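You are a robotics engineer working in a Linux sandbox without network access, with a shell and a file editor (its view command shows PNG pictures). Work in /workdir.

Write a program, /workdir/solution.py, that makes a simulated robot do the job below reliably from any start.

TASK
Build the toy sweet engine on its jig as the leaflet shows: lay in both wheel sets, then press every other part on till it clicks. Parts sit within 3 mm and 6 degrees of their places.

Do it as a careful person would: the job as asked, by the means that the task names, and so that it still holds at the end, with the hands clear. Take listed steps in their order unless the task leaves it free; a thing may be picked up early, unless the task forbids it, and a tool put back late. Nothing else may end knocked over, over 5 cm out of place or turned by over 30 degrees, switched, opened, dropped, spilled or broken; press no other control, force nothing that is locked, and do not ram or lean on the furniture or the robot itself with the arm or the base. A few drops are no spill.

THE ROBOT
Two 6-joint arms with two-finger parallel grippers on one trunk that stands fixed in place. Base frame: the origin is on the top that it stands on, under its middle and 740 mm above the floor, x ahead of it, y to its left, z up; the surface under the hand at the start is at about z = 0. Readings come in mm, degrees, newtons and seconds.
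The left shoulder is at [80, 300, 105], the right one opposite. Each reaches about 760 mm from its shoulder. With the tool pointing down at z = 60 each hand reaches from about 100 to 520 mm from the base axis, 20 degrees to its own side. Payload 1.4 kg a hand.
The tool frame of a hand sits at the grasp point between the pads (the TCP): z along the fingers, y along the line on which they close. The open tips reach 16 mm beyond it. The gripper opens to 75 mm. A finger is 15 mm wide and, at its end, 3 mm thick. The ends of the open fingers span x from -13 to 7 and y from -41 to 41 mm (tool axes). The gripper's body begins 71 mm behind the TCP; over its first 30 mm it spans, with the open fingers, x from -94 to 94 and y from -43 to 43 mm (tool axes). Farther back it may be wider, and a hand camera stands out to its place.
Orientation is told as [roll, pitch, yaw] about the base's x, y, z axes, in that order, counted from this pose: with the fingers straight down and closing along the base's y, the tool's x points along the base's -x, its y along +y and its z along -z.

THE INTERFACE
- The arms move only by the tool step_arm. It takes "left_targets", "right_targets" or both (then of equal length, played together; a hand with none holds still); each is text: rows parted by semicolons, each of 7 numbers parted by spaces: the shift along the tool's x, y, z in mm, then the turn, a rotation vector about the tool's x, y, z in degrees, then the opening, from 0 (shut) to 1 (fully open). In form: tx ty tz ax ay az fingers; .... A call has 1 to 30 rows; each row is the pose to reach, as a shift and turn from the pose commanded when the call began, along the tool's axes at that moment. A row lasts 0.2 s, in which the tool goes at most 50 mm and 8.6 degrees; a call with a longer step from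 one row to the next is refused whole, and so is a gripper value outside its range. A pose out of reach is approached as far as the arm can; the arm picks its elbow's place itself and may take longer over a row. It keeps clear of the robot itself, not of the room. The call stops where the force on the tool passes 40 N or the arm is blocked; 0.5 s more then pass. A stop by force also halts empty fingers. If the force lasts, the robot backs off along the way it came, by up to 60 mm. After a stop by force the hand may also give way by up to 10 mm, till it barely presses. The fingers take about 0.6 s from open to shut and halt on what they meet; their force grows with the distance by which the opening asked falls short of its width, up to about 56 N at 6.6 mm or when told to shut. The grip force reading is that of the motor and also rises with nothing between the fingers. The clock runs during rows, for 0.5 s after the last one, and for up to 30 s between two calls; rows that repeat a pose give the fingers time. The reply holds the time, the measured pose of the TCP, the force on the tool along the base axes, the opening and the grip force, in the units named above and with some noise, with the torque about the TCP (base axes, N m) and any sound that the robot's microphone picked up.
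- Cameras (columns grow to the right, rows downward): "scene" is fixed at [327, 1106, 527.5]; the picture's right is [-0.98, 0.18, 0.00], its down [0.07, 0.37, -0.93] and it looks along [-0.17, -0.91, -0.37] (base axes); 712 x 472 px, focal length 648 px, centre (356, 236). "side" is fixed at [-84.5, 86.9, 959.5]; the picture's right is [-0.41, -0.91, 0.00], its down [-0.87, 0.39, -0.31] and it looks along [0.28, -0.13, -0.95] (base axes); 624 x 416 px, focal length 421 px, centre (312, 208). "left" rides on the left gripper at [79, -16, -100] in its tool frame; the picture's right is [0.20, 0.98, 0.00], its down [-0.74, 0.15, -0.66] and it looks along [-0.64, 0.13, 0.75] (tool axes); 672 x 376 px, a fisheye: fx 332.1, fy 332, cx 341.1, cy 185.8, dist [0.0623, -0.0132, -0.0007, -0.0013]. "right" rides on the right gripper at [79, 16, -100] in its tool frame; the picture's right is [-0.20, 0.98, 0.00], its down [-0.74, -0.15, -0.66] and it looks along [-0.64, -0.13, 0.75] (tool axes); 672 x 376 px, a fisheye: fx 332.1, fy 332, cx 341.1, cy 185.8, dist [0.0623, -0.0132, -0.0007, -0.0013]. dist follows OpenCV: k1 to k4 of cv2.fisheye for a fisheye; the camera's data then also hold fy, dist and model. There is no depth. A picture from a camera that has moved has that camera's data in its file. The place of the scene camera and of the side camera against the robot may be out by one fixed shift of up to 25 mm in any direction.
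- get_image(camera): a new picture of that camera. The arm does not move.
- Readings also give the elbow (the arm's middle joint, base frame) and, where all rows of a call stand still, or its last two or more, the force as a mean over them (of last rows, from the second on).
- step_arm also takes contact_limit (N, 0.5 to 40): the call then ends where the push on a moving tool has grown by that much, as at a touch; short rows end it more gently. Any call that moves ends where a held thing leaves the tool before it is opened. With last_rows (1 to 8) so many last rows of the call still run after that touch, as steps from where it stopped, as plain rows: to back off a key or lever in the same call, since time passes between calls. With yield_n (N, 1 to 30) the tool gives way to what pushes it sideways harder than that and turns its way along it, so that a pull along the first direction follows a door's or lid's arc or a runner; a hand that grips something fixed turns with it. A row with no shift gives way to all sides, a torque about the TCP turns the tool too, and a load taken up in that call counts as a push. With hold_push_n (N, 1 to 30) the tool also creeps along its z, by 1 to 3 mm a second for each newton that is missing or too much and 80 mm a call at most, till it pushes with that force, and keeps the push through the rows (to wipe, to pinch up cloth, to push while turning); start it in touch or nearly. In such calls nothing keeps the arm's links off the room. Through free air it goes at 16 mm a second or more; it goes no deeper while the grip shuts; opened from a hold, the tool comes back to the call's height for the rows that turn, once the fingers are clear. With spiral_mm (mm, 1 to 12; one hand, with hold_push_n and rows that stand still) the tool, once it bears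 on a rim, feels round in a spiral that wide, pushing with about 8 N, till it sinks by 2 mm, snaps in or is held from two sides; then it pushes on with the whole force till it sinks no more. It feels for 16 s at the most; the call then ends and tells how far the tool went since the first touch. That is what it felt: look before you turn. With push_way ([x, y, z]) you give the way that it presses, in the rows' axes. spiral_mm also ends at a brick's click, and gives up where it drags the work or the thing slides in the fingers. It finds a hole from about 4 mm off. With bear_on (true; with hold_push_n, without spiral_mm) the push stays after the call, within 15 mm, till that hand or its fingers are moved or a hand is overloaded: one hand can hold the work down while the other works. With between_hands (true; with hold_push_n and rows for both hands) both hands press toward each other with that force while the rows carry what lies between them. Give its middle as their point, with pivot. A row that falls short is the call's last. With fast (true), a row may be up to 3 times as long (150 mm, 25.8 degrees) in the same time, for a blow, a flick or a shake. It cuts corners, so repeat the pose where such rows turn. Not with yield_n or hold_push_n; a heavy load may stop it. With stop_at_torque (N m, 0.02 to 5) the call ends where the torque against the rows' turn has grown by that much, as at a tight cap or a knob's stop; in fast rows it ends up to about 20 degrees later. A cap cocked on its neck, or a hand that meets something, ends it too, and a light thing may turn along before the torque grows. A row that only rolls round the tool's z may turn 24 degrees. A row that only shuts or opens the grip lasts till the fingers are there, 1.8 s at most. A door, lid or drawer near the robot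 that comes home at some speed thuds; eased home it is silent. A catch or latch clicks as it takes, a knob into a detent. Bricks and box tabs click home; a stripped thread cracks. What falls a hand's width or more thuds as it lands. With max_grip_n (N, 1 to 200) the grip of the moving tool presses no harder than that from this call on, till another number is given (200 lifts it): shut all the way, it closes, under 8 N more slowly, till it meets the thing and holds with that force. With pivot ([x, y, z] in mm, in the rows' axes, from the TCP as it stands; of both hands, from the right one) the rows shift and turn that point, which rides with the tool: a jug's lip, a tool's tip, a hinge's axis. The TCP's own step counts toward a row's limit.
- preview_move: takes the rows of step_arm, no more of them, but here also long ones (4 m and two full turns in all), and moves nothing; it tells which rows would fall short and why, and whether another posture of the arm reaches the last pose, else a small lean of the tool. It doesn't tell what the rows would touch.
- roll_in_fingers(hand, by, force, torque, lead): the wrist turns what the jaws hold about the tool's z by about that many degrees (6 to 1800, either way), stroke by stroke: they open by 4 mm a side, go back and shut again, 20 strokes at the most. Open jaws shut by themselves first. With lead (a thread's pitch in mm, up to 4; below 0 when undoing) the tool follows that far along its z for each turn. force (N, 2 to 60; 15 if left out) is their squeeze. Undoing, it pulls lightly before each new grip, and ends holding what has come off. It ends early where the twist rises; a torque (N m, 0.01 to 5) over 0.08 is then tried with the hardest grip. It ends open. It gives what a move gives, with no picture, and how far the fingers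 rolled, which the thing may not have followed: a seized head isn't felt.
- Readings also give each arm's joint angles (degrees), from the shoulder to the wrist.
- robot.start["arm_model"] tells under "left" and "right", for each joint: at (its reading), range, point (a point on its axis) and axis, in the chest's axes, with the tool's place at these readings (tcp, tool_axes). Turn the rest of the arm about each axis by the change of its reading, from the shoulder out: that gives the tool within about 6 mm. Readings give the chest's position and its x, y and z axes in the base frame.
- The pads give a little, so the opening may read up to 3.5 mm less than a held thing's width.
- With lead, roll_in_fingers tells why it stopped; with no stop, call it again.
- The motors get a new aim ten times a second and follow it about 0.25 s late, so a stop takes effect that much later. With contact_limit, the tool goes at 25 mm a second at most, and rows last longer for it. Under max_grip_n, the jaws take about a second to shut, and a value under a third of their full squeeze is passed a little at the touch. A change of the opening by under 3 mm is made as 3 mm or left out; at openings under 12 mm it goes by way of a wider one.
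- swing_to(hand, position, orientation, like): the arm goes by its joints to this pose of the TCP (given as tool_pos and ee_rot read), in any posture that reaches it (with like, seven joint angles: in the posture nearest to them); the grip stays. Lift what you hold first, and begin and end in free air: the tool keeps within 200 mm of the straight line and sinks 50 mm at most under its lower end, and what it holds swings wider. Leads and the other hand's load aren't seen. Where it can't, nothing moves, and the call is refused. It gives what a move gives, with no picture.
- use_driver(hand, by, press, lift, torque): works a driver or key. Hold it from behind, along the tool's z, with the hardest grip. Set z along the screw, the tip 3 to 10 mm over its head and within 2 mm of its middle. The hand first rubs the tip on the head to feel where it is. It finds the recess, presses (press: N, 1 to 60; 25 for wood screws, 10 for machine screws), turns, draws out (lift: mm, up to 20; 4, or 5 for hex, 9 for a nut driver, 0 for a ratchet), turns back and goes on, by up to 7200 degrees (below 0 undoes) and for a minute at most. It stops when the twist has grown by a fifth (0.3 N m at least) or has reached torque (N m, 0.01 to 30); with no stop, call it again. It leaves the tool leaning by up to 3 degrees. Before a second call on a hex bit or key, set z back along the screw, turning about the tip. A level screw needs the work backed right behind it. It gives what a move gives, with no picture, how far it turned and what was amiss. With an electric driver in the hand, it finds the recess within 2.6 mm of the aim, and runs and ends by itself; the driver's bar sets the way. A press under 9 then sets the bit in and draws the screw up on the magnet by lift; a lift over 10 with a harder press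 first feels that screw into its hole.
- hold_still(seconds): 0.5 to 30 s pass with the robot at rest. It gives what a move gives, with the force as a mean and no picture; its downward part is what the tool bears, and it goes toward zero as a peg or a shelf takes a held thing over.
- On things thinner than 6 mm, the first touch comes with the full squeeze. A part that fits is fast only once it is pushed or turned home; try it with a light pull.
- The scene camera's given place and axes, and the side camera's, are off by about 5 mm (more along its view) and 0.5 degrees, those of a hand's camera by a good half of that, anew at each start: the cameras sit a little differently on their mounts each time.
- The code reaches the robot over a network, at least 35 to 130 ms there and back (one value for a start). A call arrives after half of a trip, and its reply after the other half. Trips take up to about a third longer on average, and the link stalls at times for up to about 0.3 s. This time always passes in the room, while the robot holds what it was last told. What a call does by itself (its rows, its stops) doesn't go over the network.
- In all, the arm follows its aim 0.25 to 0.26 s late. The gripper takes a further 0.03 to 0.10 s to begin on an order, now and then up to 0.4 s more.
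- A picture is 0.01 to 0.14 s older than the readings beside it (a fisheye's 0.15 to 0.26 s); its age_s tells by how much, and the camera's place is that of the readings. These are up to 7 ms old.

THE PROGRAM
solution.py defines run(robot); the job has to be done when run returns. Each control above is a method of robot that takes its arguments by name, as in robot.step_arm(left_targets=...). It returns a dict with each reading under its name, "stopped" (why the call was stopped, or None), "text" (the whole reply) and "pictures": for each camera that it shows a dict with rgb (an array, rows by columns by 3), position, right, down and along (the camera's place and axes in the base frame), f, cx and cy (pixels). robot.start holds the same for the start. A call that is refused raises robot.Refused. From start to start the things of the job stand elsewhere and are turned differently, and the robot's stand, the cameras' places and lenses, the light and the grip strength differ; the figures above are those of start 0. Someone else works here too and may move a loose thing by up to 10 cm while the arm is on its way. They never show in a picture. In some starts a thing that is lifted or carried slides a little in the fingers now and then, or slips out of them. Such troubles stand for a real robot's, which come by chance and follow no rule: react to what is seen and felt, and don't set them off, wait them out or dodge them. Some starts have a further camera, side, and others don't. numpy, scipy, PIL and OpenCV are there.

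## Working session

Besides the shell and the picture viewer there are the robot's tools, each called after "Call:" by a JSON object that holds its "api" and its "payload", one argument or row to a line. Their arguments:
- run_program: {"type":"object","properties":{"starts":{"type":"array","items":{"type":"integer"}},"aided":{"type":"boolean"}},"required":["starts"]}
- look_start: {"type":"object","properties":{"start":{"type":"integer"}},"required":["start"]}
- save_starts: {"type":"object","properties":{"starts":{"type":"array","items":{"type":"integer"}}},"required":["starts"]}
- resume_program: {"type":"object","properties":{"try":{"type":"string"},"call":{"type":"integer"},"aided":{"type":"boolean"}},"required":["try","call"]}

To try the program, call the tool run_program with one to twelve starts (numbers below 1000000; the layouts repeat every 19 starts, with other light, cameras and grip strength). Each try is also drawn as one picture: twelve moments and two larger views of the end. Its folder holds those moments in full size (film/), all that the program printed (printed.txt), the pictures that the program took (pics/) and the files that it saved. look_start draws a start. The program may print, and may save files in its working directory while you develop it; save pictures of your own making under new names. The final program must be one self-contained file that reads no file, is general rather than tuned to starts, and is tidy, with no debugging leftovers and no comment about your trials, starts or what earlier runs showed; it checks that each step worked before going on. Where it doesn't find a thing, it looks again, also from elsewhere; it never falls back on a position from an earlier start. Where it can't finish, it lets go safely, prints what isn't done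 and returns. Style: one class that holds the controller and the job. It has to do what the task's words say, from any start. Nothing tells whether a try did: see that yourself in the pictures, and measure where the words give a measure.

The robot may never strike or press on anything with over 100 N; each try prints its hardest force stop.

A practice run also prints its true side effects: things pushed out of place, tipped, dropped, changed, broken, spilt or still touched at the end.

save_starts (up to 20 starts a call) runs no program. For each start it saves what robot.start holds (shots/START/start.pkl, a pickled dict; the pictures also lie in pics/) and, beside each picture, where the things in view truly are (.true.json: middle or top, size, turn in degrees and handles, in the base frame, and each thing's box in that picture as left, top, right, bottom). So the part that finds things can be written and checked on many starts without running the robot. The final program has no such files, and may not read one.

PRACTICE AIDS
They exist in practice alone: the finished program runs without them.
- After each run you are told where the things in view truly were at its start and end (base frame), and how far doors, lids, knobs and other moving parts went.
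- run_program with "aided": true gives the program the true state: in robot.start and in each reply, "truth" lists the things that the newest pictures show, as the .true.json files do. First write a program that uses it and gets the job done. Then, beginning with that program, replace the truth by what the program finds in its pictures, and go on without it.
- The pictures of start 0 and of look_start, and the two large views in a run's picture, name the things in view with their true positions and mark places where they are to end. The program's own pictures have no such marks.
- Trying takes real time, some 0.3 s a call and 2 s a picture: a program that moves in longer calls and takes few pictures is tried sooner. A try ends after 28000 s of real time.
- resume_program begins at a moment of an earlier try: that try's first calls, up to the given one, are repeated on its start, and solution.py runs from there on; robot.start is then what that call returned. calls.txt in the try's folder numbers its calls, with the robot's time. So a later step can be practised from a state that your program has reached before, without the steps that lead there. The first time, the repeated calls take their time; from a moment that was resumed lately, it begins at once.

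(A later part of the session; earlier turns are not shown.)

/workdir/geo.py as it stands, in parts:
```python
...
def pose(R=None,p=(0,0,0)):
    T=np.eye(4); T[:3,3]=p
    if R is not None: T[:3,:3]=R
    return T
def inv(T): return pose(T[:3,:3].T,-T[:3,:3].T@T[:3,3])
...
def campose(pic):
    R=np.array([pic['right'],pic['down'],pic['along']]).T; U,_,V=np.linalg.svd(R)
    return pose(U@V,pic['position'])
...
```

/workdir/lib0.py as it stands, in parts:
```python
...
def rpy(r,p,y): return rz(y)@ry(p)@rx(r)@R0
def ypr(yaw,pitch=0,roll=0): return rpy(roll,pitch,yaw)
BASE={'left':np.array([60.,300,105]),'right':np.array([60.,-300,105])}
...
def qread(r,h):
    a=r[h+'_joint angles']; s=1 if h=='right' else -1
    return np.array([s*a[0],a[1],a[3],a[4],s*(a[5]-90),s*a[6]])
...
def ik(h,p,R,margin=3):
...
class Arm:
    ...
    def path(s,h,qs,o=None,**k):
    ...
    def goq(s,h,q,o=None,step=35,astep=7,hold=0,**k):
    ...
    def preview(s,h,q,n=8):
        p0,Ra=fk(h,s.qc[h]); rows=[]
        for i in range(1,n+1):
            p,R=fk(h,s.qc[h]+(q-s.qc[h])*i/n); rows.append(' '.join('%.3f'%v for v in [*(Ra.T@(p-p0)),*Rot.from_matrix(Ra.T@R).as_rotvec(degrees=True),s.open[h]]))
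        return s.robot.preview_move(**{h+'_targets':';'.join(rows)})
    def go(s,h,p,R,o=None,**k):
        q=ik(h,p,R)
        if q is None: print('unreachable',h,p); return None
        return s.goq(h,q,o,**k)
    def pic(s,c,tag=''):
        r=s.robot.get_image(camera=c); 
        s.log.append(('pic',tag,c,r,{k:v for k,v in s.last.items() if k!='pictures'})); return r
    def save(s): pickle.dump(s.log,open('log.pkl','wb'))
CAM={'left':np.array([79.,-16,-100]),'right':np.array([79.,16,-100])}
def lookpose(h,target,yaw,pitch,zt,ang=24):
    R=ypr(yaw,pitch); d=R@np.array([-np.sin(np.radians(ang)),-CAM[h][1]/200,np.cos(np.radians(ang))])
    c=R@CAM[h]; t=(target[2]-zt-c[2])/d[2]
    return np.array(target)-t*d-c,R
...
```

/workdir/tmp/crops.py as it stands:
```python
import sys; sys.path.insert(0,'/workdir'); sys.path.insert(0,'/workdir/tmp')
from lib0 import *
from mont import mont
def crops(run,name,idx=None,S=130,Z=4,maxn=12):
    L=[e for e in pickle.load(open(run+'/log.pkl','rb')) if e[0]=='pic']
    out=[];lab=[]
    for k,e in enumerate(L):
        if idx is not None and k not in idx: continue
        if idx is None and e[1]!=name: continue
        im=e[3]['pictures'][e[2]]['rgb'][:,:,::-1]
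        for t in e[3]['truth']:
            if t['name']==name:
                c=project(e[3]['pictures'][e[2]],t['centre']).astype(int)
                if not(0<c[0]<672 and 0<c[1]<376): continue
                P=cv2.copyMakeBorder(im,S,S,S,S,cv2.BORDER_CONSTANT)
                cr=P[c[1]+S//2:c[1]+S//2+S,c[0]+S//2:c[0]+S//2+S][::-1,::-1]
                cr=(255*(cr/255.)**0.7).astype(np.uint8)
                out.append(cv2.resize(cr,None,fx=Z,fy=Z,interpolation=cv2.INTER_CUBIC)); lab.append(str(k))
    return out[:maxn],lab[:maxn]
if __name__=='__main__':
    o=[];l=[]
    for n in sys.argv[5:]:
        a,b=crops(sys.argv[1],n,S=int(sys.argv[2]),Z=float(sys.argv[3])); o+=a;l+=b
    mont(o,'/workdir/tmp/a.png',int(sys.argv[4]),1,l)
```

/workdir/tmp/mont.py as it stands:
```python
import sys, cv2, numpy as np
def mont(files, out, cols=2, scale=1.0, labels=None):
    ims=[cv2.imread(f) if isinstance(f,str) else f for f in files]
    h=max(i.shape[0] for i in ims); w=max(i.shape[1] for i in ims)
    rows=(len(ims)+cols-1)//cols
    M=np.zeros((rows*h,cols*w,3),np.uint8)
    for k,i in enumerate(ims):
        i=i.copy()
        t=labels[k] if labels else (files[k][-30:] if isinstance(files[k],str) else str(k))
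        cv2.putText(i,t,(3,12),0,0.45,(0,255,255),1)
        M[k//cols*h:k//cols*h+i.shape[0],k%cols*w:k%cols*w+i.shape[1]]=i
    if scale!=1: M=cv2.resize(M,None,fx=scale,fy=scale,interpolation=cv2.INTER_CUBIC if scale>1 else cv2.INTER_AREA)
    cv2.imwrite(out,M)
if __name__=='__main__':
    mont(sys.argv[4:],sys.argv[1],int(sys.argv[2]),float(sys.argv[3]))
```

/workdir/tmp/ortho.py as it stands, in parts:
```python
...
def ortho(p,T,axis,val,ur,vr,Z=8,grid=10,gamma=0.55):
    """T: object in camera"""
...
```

View /workdir/tmp/a.png

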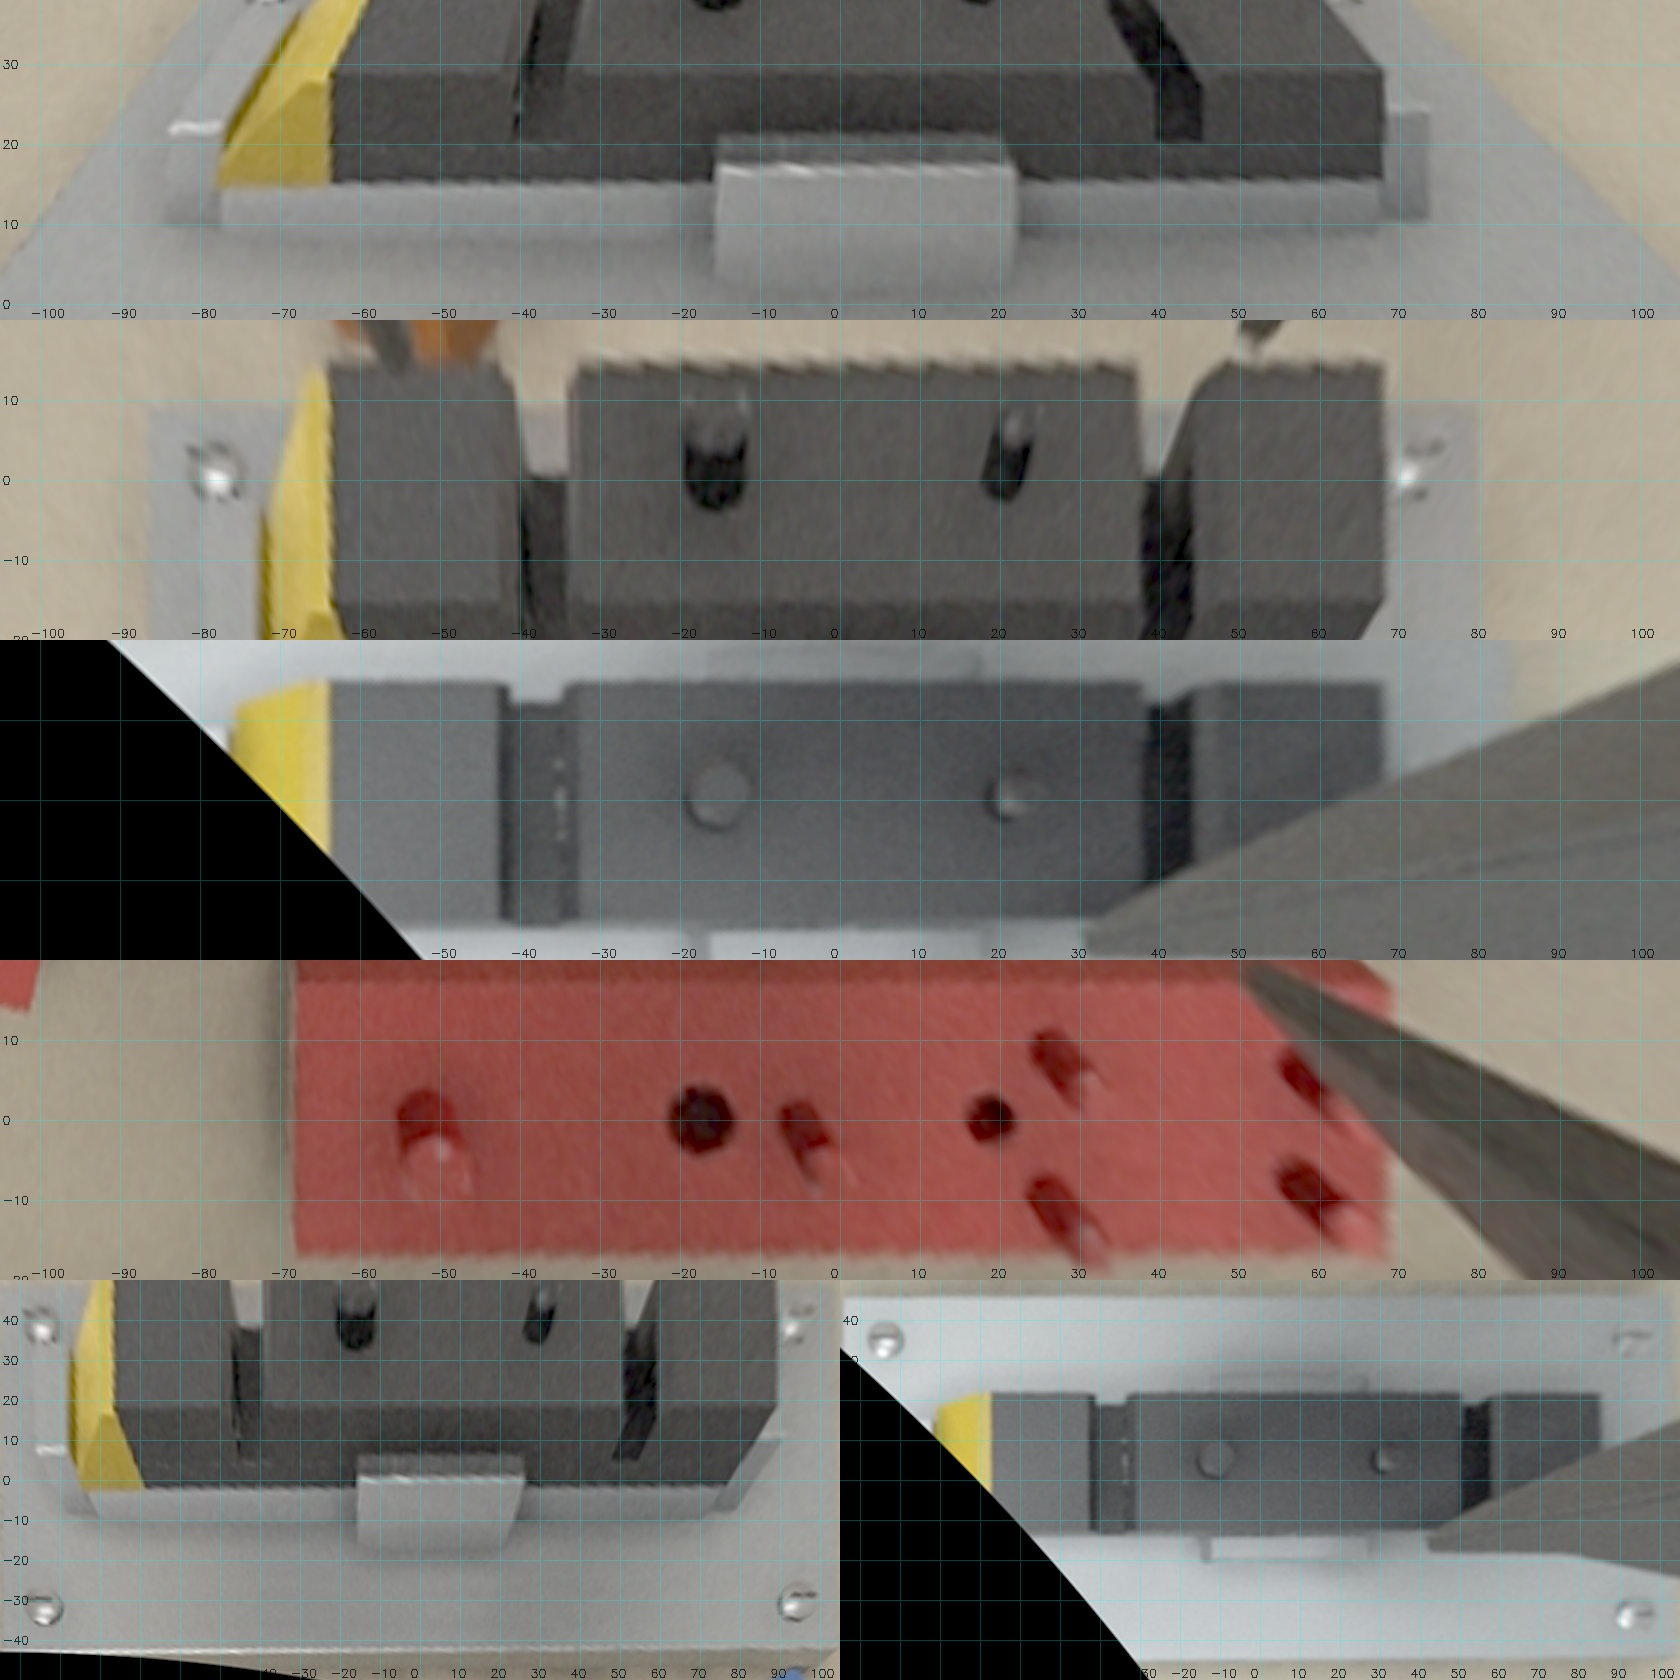

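```bash
cd /workdir; cat lib0.py > solution.py; cat >> solution.py <<'E'
def run(robot):
    a=Arm(robot); a.verbose=False
    home={'left':np.array([10,10,90,70,0,0.]),'right':np.array([-10,10,90,70,0,0.])}
    for h in('left','right'): a.goq(h,home[h])
    for h in('left','right'):
        a.go(h,[330,-450 if h=='right' else 200,110],ypr(-25 if h=='right' else -10,5))
        for o in (1,.75,.5,.25,0,1):
            a.goq(h,a.qc[h],o,hold=4); a.pic(h,'finger')
    # gripper seen by the other hand
    a.go('left',[250,40,110],ypr(-50,-25))
    for yaw in (0,45,90,135):
        a.go('right',[330,-130,110],ypr(yaw,0)); a.pic('left','grip'); a.pic('scene','grip')
    for h in('left','right'): a.goq(h,home[h])
    for h in('right','left'):
        for n in ['sweet-filled boiler','engine chimney','steam dome','wheel set','engine deck','engine chassis']:
            T={t['name']:np.array(t['centre']) for t in a.pic('side')['truth']}
            T.setdefault('engine chassis',np.array([250,30,24]))
            if n not in T: continue
            c=T[n]; az=np.degrees(np.arctan2(*(c-BASE[h])[1::-1]))
            if np.linalg.norm((c-BASE[h])[:2])>480: continue
            for dy,pit in((-100,-28),(-65,-10),(-35,-35),(0,10),(35,-35),(65,-10),(100,-28)):
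                zt=66 if n not in('engine chassis',) else 85
                p,R=lookpose(h,c,az+dy,pit,zt,28)
                cp=p+R@CAM[h]; bp=p+R@[-90,0,-90]
                if p[0]>400 or cp[0]>440 or bp[0]>450 or np.hypot(*cp[:2])<90 or cp[1]>300 or ik(h,p,R) is None: continue
                pv=a.preview(h,ik(h,p,R))
                if 'short' in pv['text']: continue
                r=a.go(h,p,R,hold=1)
                a.pic(h,n)
        a.goq(h,home[h])
    # small steps
    h='right'; a.go(h,[300,-150,100],ypr(30,0),hold=2)
    q0=a.qc[h].copy()
    for j in (0,1,2,3,4,5):
        for d in list(np.arange(1,9)*0.4)+list(3.2-np.arange(1,17)*0.4)+[0]:
            q=q0.copy(); q[j]+=d; a.path(h,[q])
    a.save()
E
```

```text
(no output)
```

Call:
{"api": "run_program", "payload": {
  "starts": [10],
  "aided": true
}}

```text
start 10: the program ran to its end; ended at 280 s after 316 calls; force stops 0; side effects: none; picture: runs/005_start10/film.png
truly, at the start (base frame, mm): wheel set middle [339.0, 29.0, 14.0], turned -75.0 degrees; wheel set middle [315.0, 151.0, 14.0], turned -68.0 degrees; engine deck middle [123.0, -108.0, 8.0], turned -115.0 degrees; sweet-filled boiler middle [332.0, -126.0, 15.0], turned -178.0 degrees; engine cab middle [254.0, -176.0, 16.0], turned 52.0 degrees; cab roof middle [231.0, -377.0, 7.0], turned -119.0 degrees; coal bunker middle [408.0, -144.0, 11.0], turned 94.0 degrees; engine chimney middle [375.0, -52.0, 9.0], turned 116.0 degrees; steam dome middle [399.0, 206.0, 8.0], turned -153.0 degrees; hopper lid middle [399.0, 320.0, 15.0], turned -83.0 degrees; filling nozzle middle [372.0, 432.0, 20.0], turned -83.0 degrees; straw magazine middle [260.0, 262.0, 32.0], turned 7.0 degrees; filling nozzle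 middle [326.0, 426.0, 20.0], turned -83.0 degrees; spill pan middle [261.0, 338.0, 9.0], turned 7.0 degrees; filling nozzle middle [281.0, 421.0, 20.0], turned -83.0 degrees; nozzle drying block middle [281.0, 421.0, 12.0], turned 7.0 degrees
truly, at the end (base frame, mm): wheel set middle [339.0, 29.0, 14.0], turned -75.0 degrees; wheel set middle [315.0, 151.0, 14.0], turned -68.0 degrees; engine deck middle [123.0, -108.0, 8.0], turned -115.0 degrees; sweet-filled boiler middle [332.0, -126.0, 15.0], turned -178.0 degrees; engine cab middle [254.0, -176.0, 16.0], turned 52.0 degrees; cab roof middle [231.0, -377.0, 7.0], turned -119.0 degrees; coal bunker middle [408.0, -144.0, 11.0], turned 94.0 degrees; engine chimney middle [375.0, -52.0, 9.0], turned 116.0 degrees; steam dome middle [399.0, 206.0, 8.0], turned -153.0 degrees; filling nozzle middle [372.0, 432.0, 20.0], turned -83.0 degrees; hopper lid middle [399.0, 320.0, 15.0], turned -83.0 degrees; filling nozzle middle [326.0, 426.0, 20.0], turned -83.0 degrees; filling nozzle middle [281.0, 421.0, 20.0], turned -83.0 degrees; nozzle drying block middle [281.0, 421.0, 12.0], turned 7.0 degrees; spill pan middle [261.0, 338.0, 9.0], turned 7.0 degrees; engine chassis middle [248.0, -5.0, 24.0], turned -83.0 degrees
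```

```bash
cd /workdir; ls runs
```

```text
002_start0
003_start9
004_start9
005_start10
```

```bash
cd /workdir; python3 - <<'E'
import sys; sys.path.insert(0,'tmp')
from lib0 import *
from mont import mont
np.set_printoptions(suppress=True,linewidth=220,precision=1)
A=pickle.load(open('runs/005_start10/log.pkl','rb'))
L=[e for e in A if e[0]=='pic']
print([(k,e[1][:5],e[2][0]) for k,e in enumerate(L) if e[1]])
S=A[-150:]
for j in range(6):
    s=S[j*25:j*25+25]; q0=s[-1][2][0][j]
    print(j,'cmd',np.array([e[2][0][j]-q0 for e in s])); print('  got',np.array([qread(e[3],'right')[j]-q0 for e in s]))
print([e[3]['time_s'] for e in S[:5]])
g=lambda k:(255*(L[k][3]['pictures'][L[k][2]]['rgb'][:,:,::-1]/255.)**0.55).astype(np.uint8)
mont([g(k) for k in (6,8,10,4)]+[g(k)[::-1,::-1].copy() for k in (12,14,16,18)],'tmp/a.png',2,1.3)
E
```

```text
[(0, 'finge', 'l'), (1, 'finge', 'l'), (2, 'finge', 'l'), (3, 'finge', 'l'), (4, 'finge', 'l'), (5, 'finge', 'l'), (6, 'finge', 'r'), (7, 'finge', 'r'), (8, 'finge', 'r'), (9, 'finge', 'r'), (10, 'finge', 'r'), (11, 'finge', 'r'), (12, 'grip', 'l'), (13, 'grip', 's'), (14, 'grip', 'l'), (15, 'grip', 's'), (16, 'grip', 'l'), (17, 'grip', 's'), (18, 'grip', 'l'), (19, 'grip', 's'), (21, 'sweet', 'r'), (22, 'sweet', 'r'), (23, 'sweet', 'r'), (24, 'sweet', 'r'), (25, 'sweet', 'r'), (26, 'sweet', 'r'), (27, 'sweet', 'r'), (29, 'engin', 'r'), (30, 'engin', 'r'), (31, 'engin', 'r'), (32, 'engin', 'r'), (36, 'engin', 'r'), (37, 'engin', 'r'), (38, 'engin', 'r'), (39, 'engin', 'r'), (40, 'engin', 'r'), (42, 'engin', 'r'), (43, 'engin', 'r'), (44, 'engin', 'r'), (47, 'engin', 'l'), (48, 'engin', 'l'), (49, 'engin', 'l'), (50, 'engin', 'l'), (52, 'steam', 'l'), (53, 'steam', 'l'), (55, 'wheel', 'l'), (56, 'wheel', 'l'), (57, 'wheel', 'l'),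 (58, 'wheel', 'l'), (60, 'engin', 'l'), (61, 'engin', 'l'), (63, 'engin', 'l'), (64, 'engin', 'l'), (65, 'engin', 'l')]
0 cmd [ 0.4  0.8  1.2  1.6  2.   2.4  2.8  3.2  2.8  2.4  2.   1.6  1.2  0.8  0.4  0.  -0.4 -0.8 -1.2 -1.6 -2.  -2.4 -2.8 -3.2  0. ]
  got [-0.2  0.2  0.7  1.1  1.5  1.9  2.3  2.7  2.7  2.5  2.4  2.3  1.9  1.4  1.   0.6  0.3 -0.3 -0.8 -1.1 -1.4 -1.9 -2.3 -2.6 -0.5]
1 cmd [ 0.4  0.8  1.2  1.6  2.   2.4  2.8  3.2  2.8  2.4  2.   1.6  1.2  0.8  0.4  0.  -0.4 -0.8 -1.2 -1.6 -2.  -2.4 -2.8 -3.2  0. ]
  got [-0.7  0.1  0.2  1.   1.1  1.2  1.5  2.3  2.3  2.3  2.3  2.2  2.2  2.2  2.2  1.7  1.2  0.7  0.3  0.  -0.2 -1.  -1.2 -1.7 -1.2]
2 cmd [ 0.4  0.8  1.2  1.6  2.   2.4  2.8  3.2  2.8  2.4  2.   1.6  1.2  0.8  0.4  0.  -0.4 -0.8 -1.2 -1.6 -2.  -2.4 -2.8 -3.2  0. ]
  got [-0.4 -0.   0.3  0.9  1.2  2.   2.   2.2  2.2  2.2  2.2  2.2  2.1  1.7  1.4  0.5  0.3 -0.1 -0.2 -0.6 -1.  -1.7 -1.7 -2.4 -0.9]
3 cmd [ 0.4  0.8  1.2  1.6  2.   2.4  2.8  3.2  2.8  2.4  2.   1.6  1.2  0.8  0.4  0.  -0.4 -0.8 -1.2 -1.6 -2.  -2.4 -2.8 -3.2  0. ]
  got [-0.1  0.3  0.6  1.   1.4  1.8  2.1  2.5  2.5  2.5  2.4  2.3  2.1  2.   1.5  1.   0.5  0.2 -0.3 -0.4 -0.9 -1.4 -1.6 -2.  -0.8]
4 cmd [ 0.4  0.8  1.2  1.6  2.   2.4  2.8  3.2  2.8  2.4  2.   1.6  1.2  0.8  0.4  0.  -0.4 -0.8 -1.2 -1.6 -2.  -2.4 -2.8 -3.2  0. ]
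  got [-0.2  0.   0.2  0.9  1.2  1.4  2.   2.2  2.3  2.2  2.1  2.   2.   1.7  1.1  1.   0.5  0.  -0.5 -0.6 -1.1 -1.5 -2.1 -2.1 -1. ]
5 cmd [ 0.4  0.8  1.2  1.6  2.   2.4  2.8  3.2  2.8  2.4  2.   1.6  1.2  0.8  0.4  0.  -0.4 -0.8 -1.2 -1.6 -2.  -2.4 -2.8 -3.2  0. ]
  got [-0.3  0.1  0.4  0.8  1.2  1.7  2.1  2.5  2.5  2.5  2.5  2.4  2.4  2.   1.6  1.1  0.7  0.2 -0.2 -0.6 -0.9 -1.2 -1.7 -2.1 -1. ]
[165.1, 165.9, 166.7, 167.4, 168.2]
```

View /workdir/tmp/a.png

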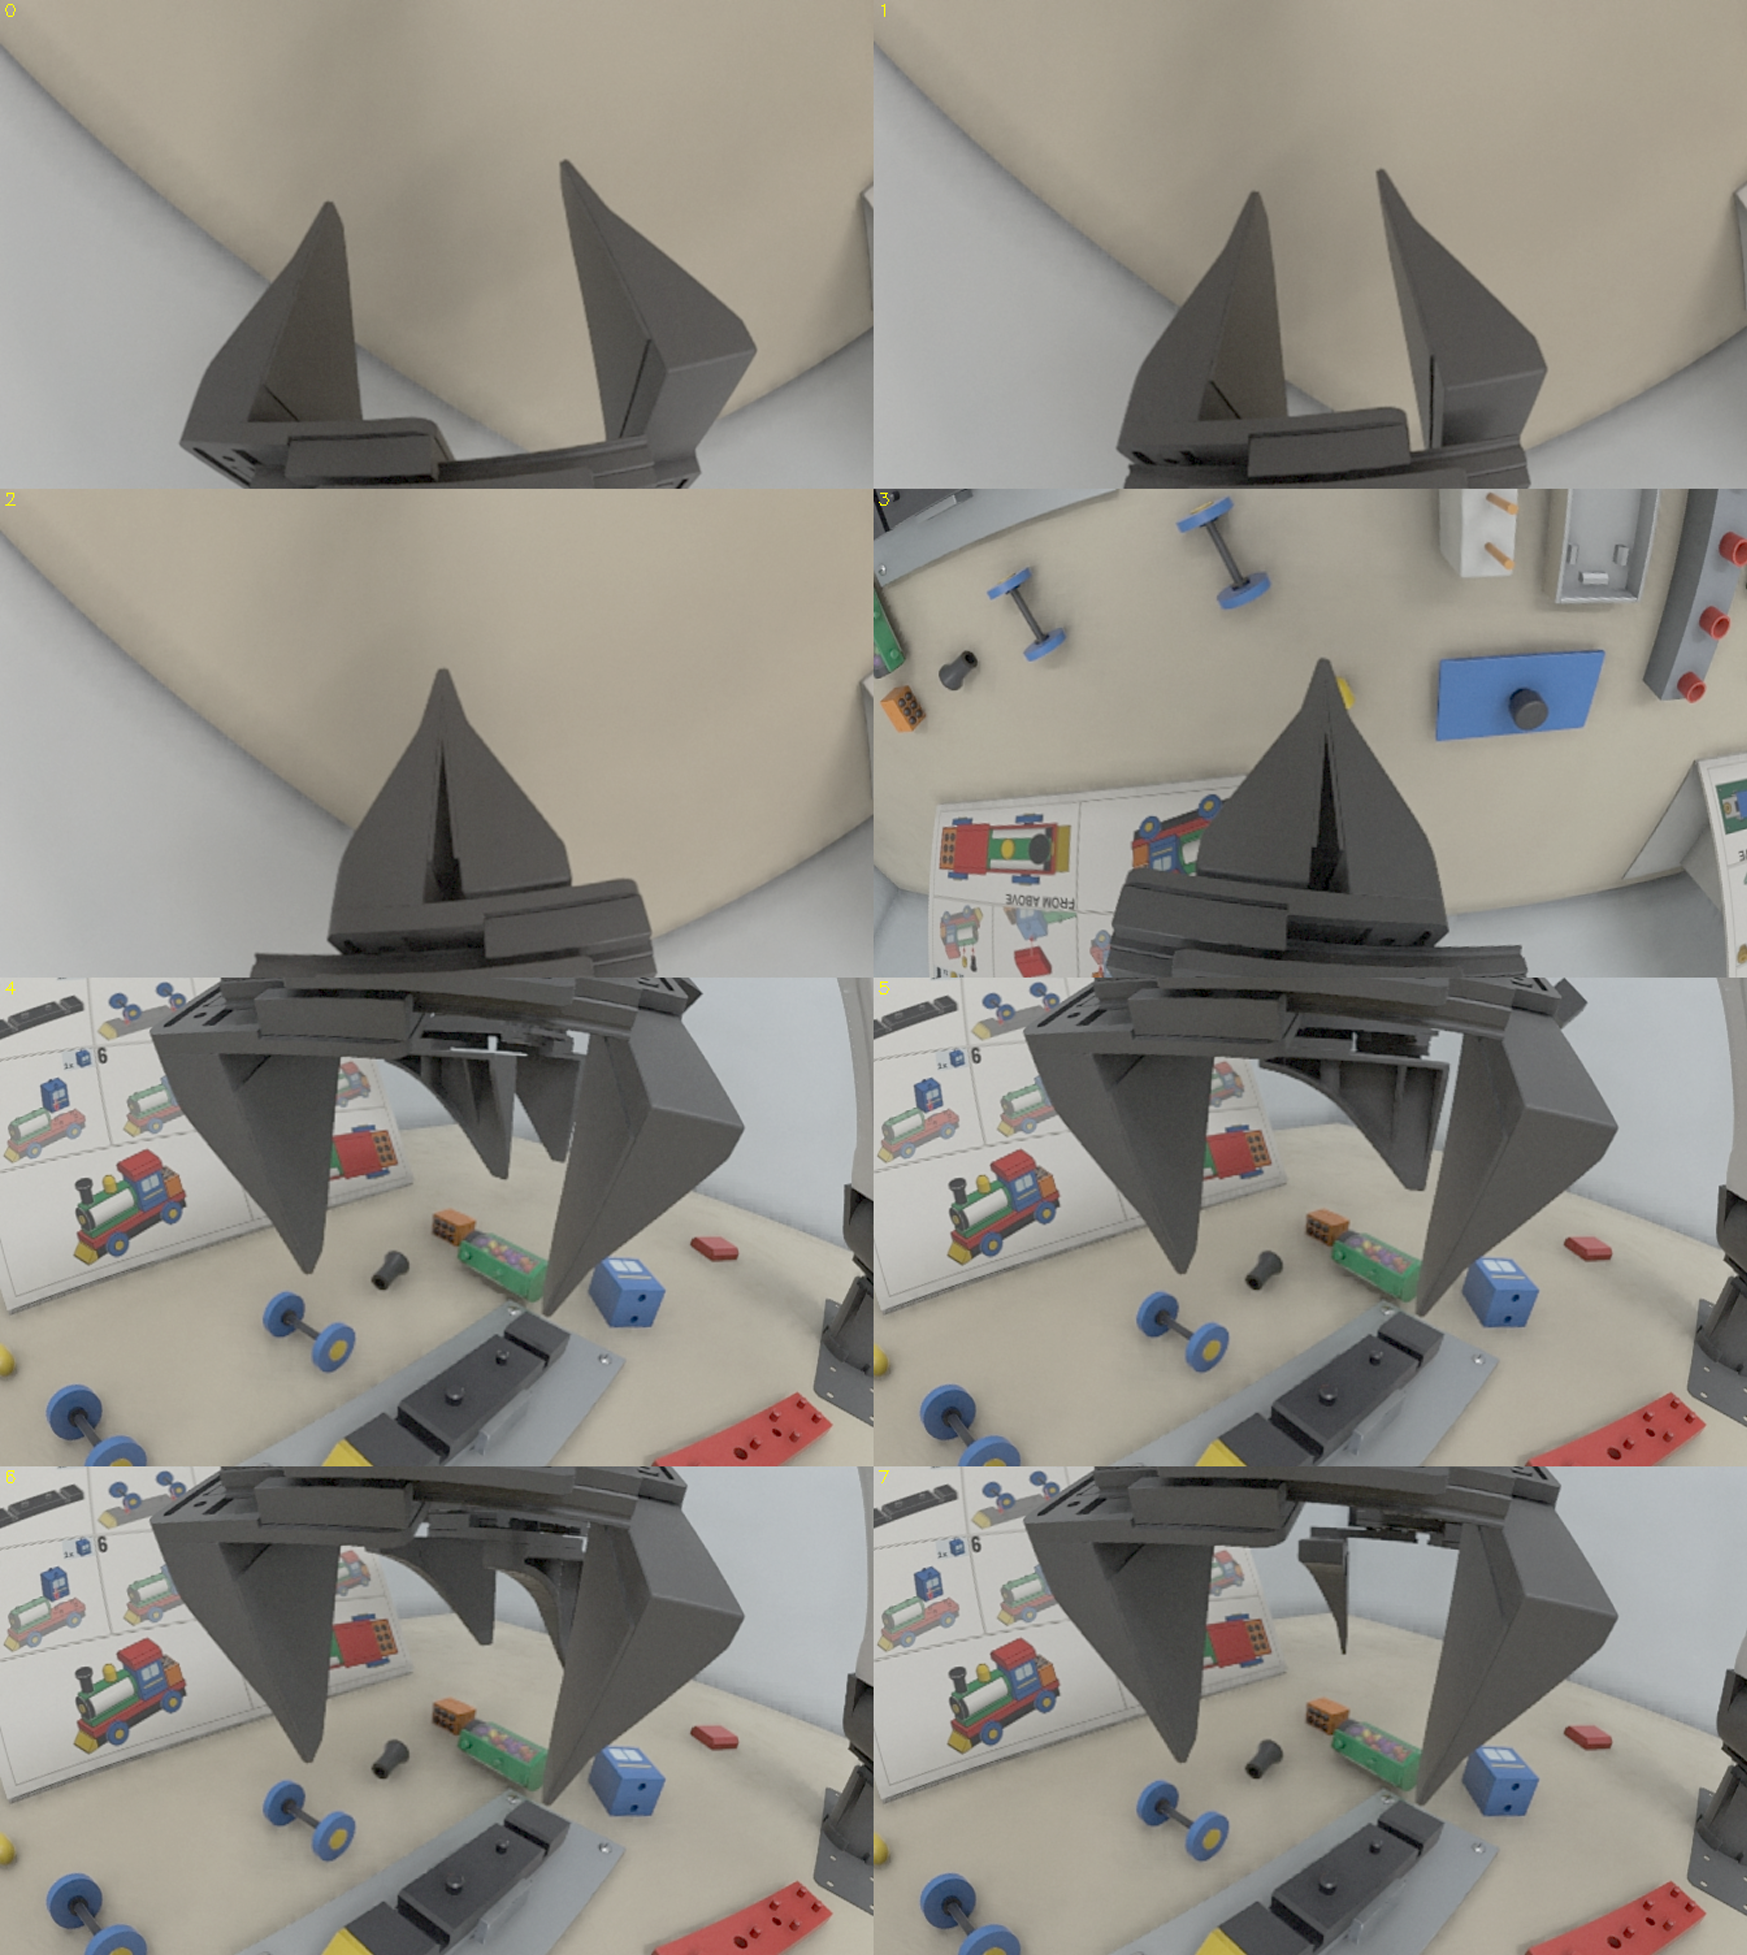

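```bash
cd /workdir; cat > tmp/t4.py <<'E'
import sys; sys.path[:0]=['/workdir','/workdir/tmp']
from geo import *; from lib0 import rpy; from ortho import ortho; import pickle
from mont import mont
np.set_printoptions(suppress=True,linewidth=220,precision=4)
L=[e for e in pickle.load(open('runs/005_start10/log.pkl','rb')) if e[0]=='pic']
P=lambda k:L[k][3]['pictures'][L[k][2]]
def tool(k,h=None):
    h=h or L[k][2]; r=L[k][4]; return pose(rpy(*r[h+'_ee_rot']),r[h+'_tool_pos'])
for k in (0,6): print(inv(tool(k))@campose(P(k)), L[k][4][L[k][2]+'_finger_gap'])
print([L[k][4][L[k][2]+'_finger_gap'] for k in range(12)])
T=inv(campose(P(6)))@tool(6); Tl=inv(campose(P(0)))@tool(0)
o=[ortho(P(6),T,1,-37.5,(-60,20),(-75,25),Z=5),ortho(P(0),Tl,1,37.5,(-60,20),(-75,25),Z=5),ortho(P(14),inv(campose(P(14)))@tool(14,'right'),1,45,(-110,30),(-75,25),Z=5),
 ortho(P(6),T,0,7,(-75,75),(-75,25),Z=5),ortho(P(10),T,0,7,(-75,75),(-75,25),Z=5)]
a=np.hstack(o[:3]);b=np.hstack(o[3:])
cv2.imwrite('tmp/b.png',np.vstack([a,b]))
E
python3 tmp/t4.py;  python3 tmp/crops.py runs/005_start10 200 2.3 4 "sweet-filled boiler"
```

```text
[[  0.2046  -0.7391  -0.6417  78.9449]
 [  0.9788   0.1538   0.135  -16.7178]
 [ -0.0011  -0.6558   0.755  -97.9236]
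 [  0.       0.       0.       1.    ]] 75.1
[[ -0.2012  -0.7394  -0.6425  79.4828]
 [  0.9796  -0.1525  -0.1312  16.6304]
 [ -0.001   -0.6558   0.755  -99.6637]
 [  0.       0.       0.       1.    ]] 75.1
[75.1, 56.0, 38.0, 19.1, 0.0, 75.1, 75.1, 56.0, 38.0, 19.1, 0.0, 75.1]
```

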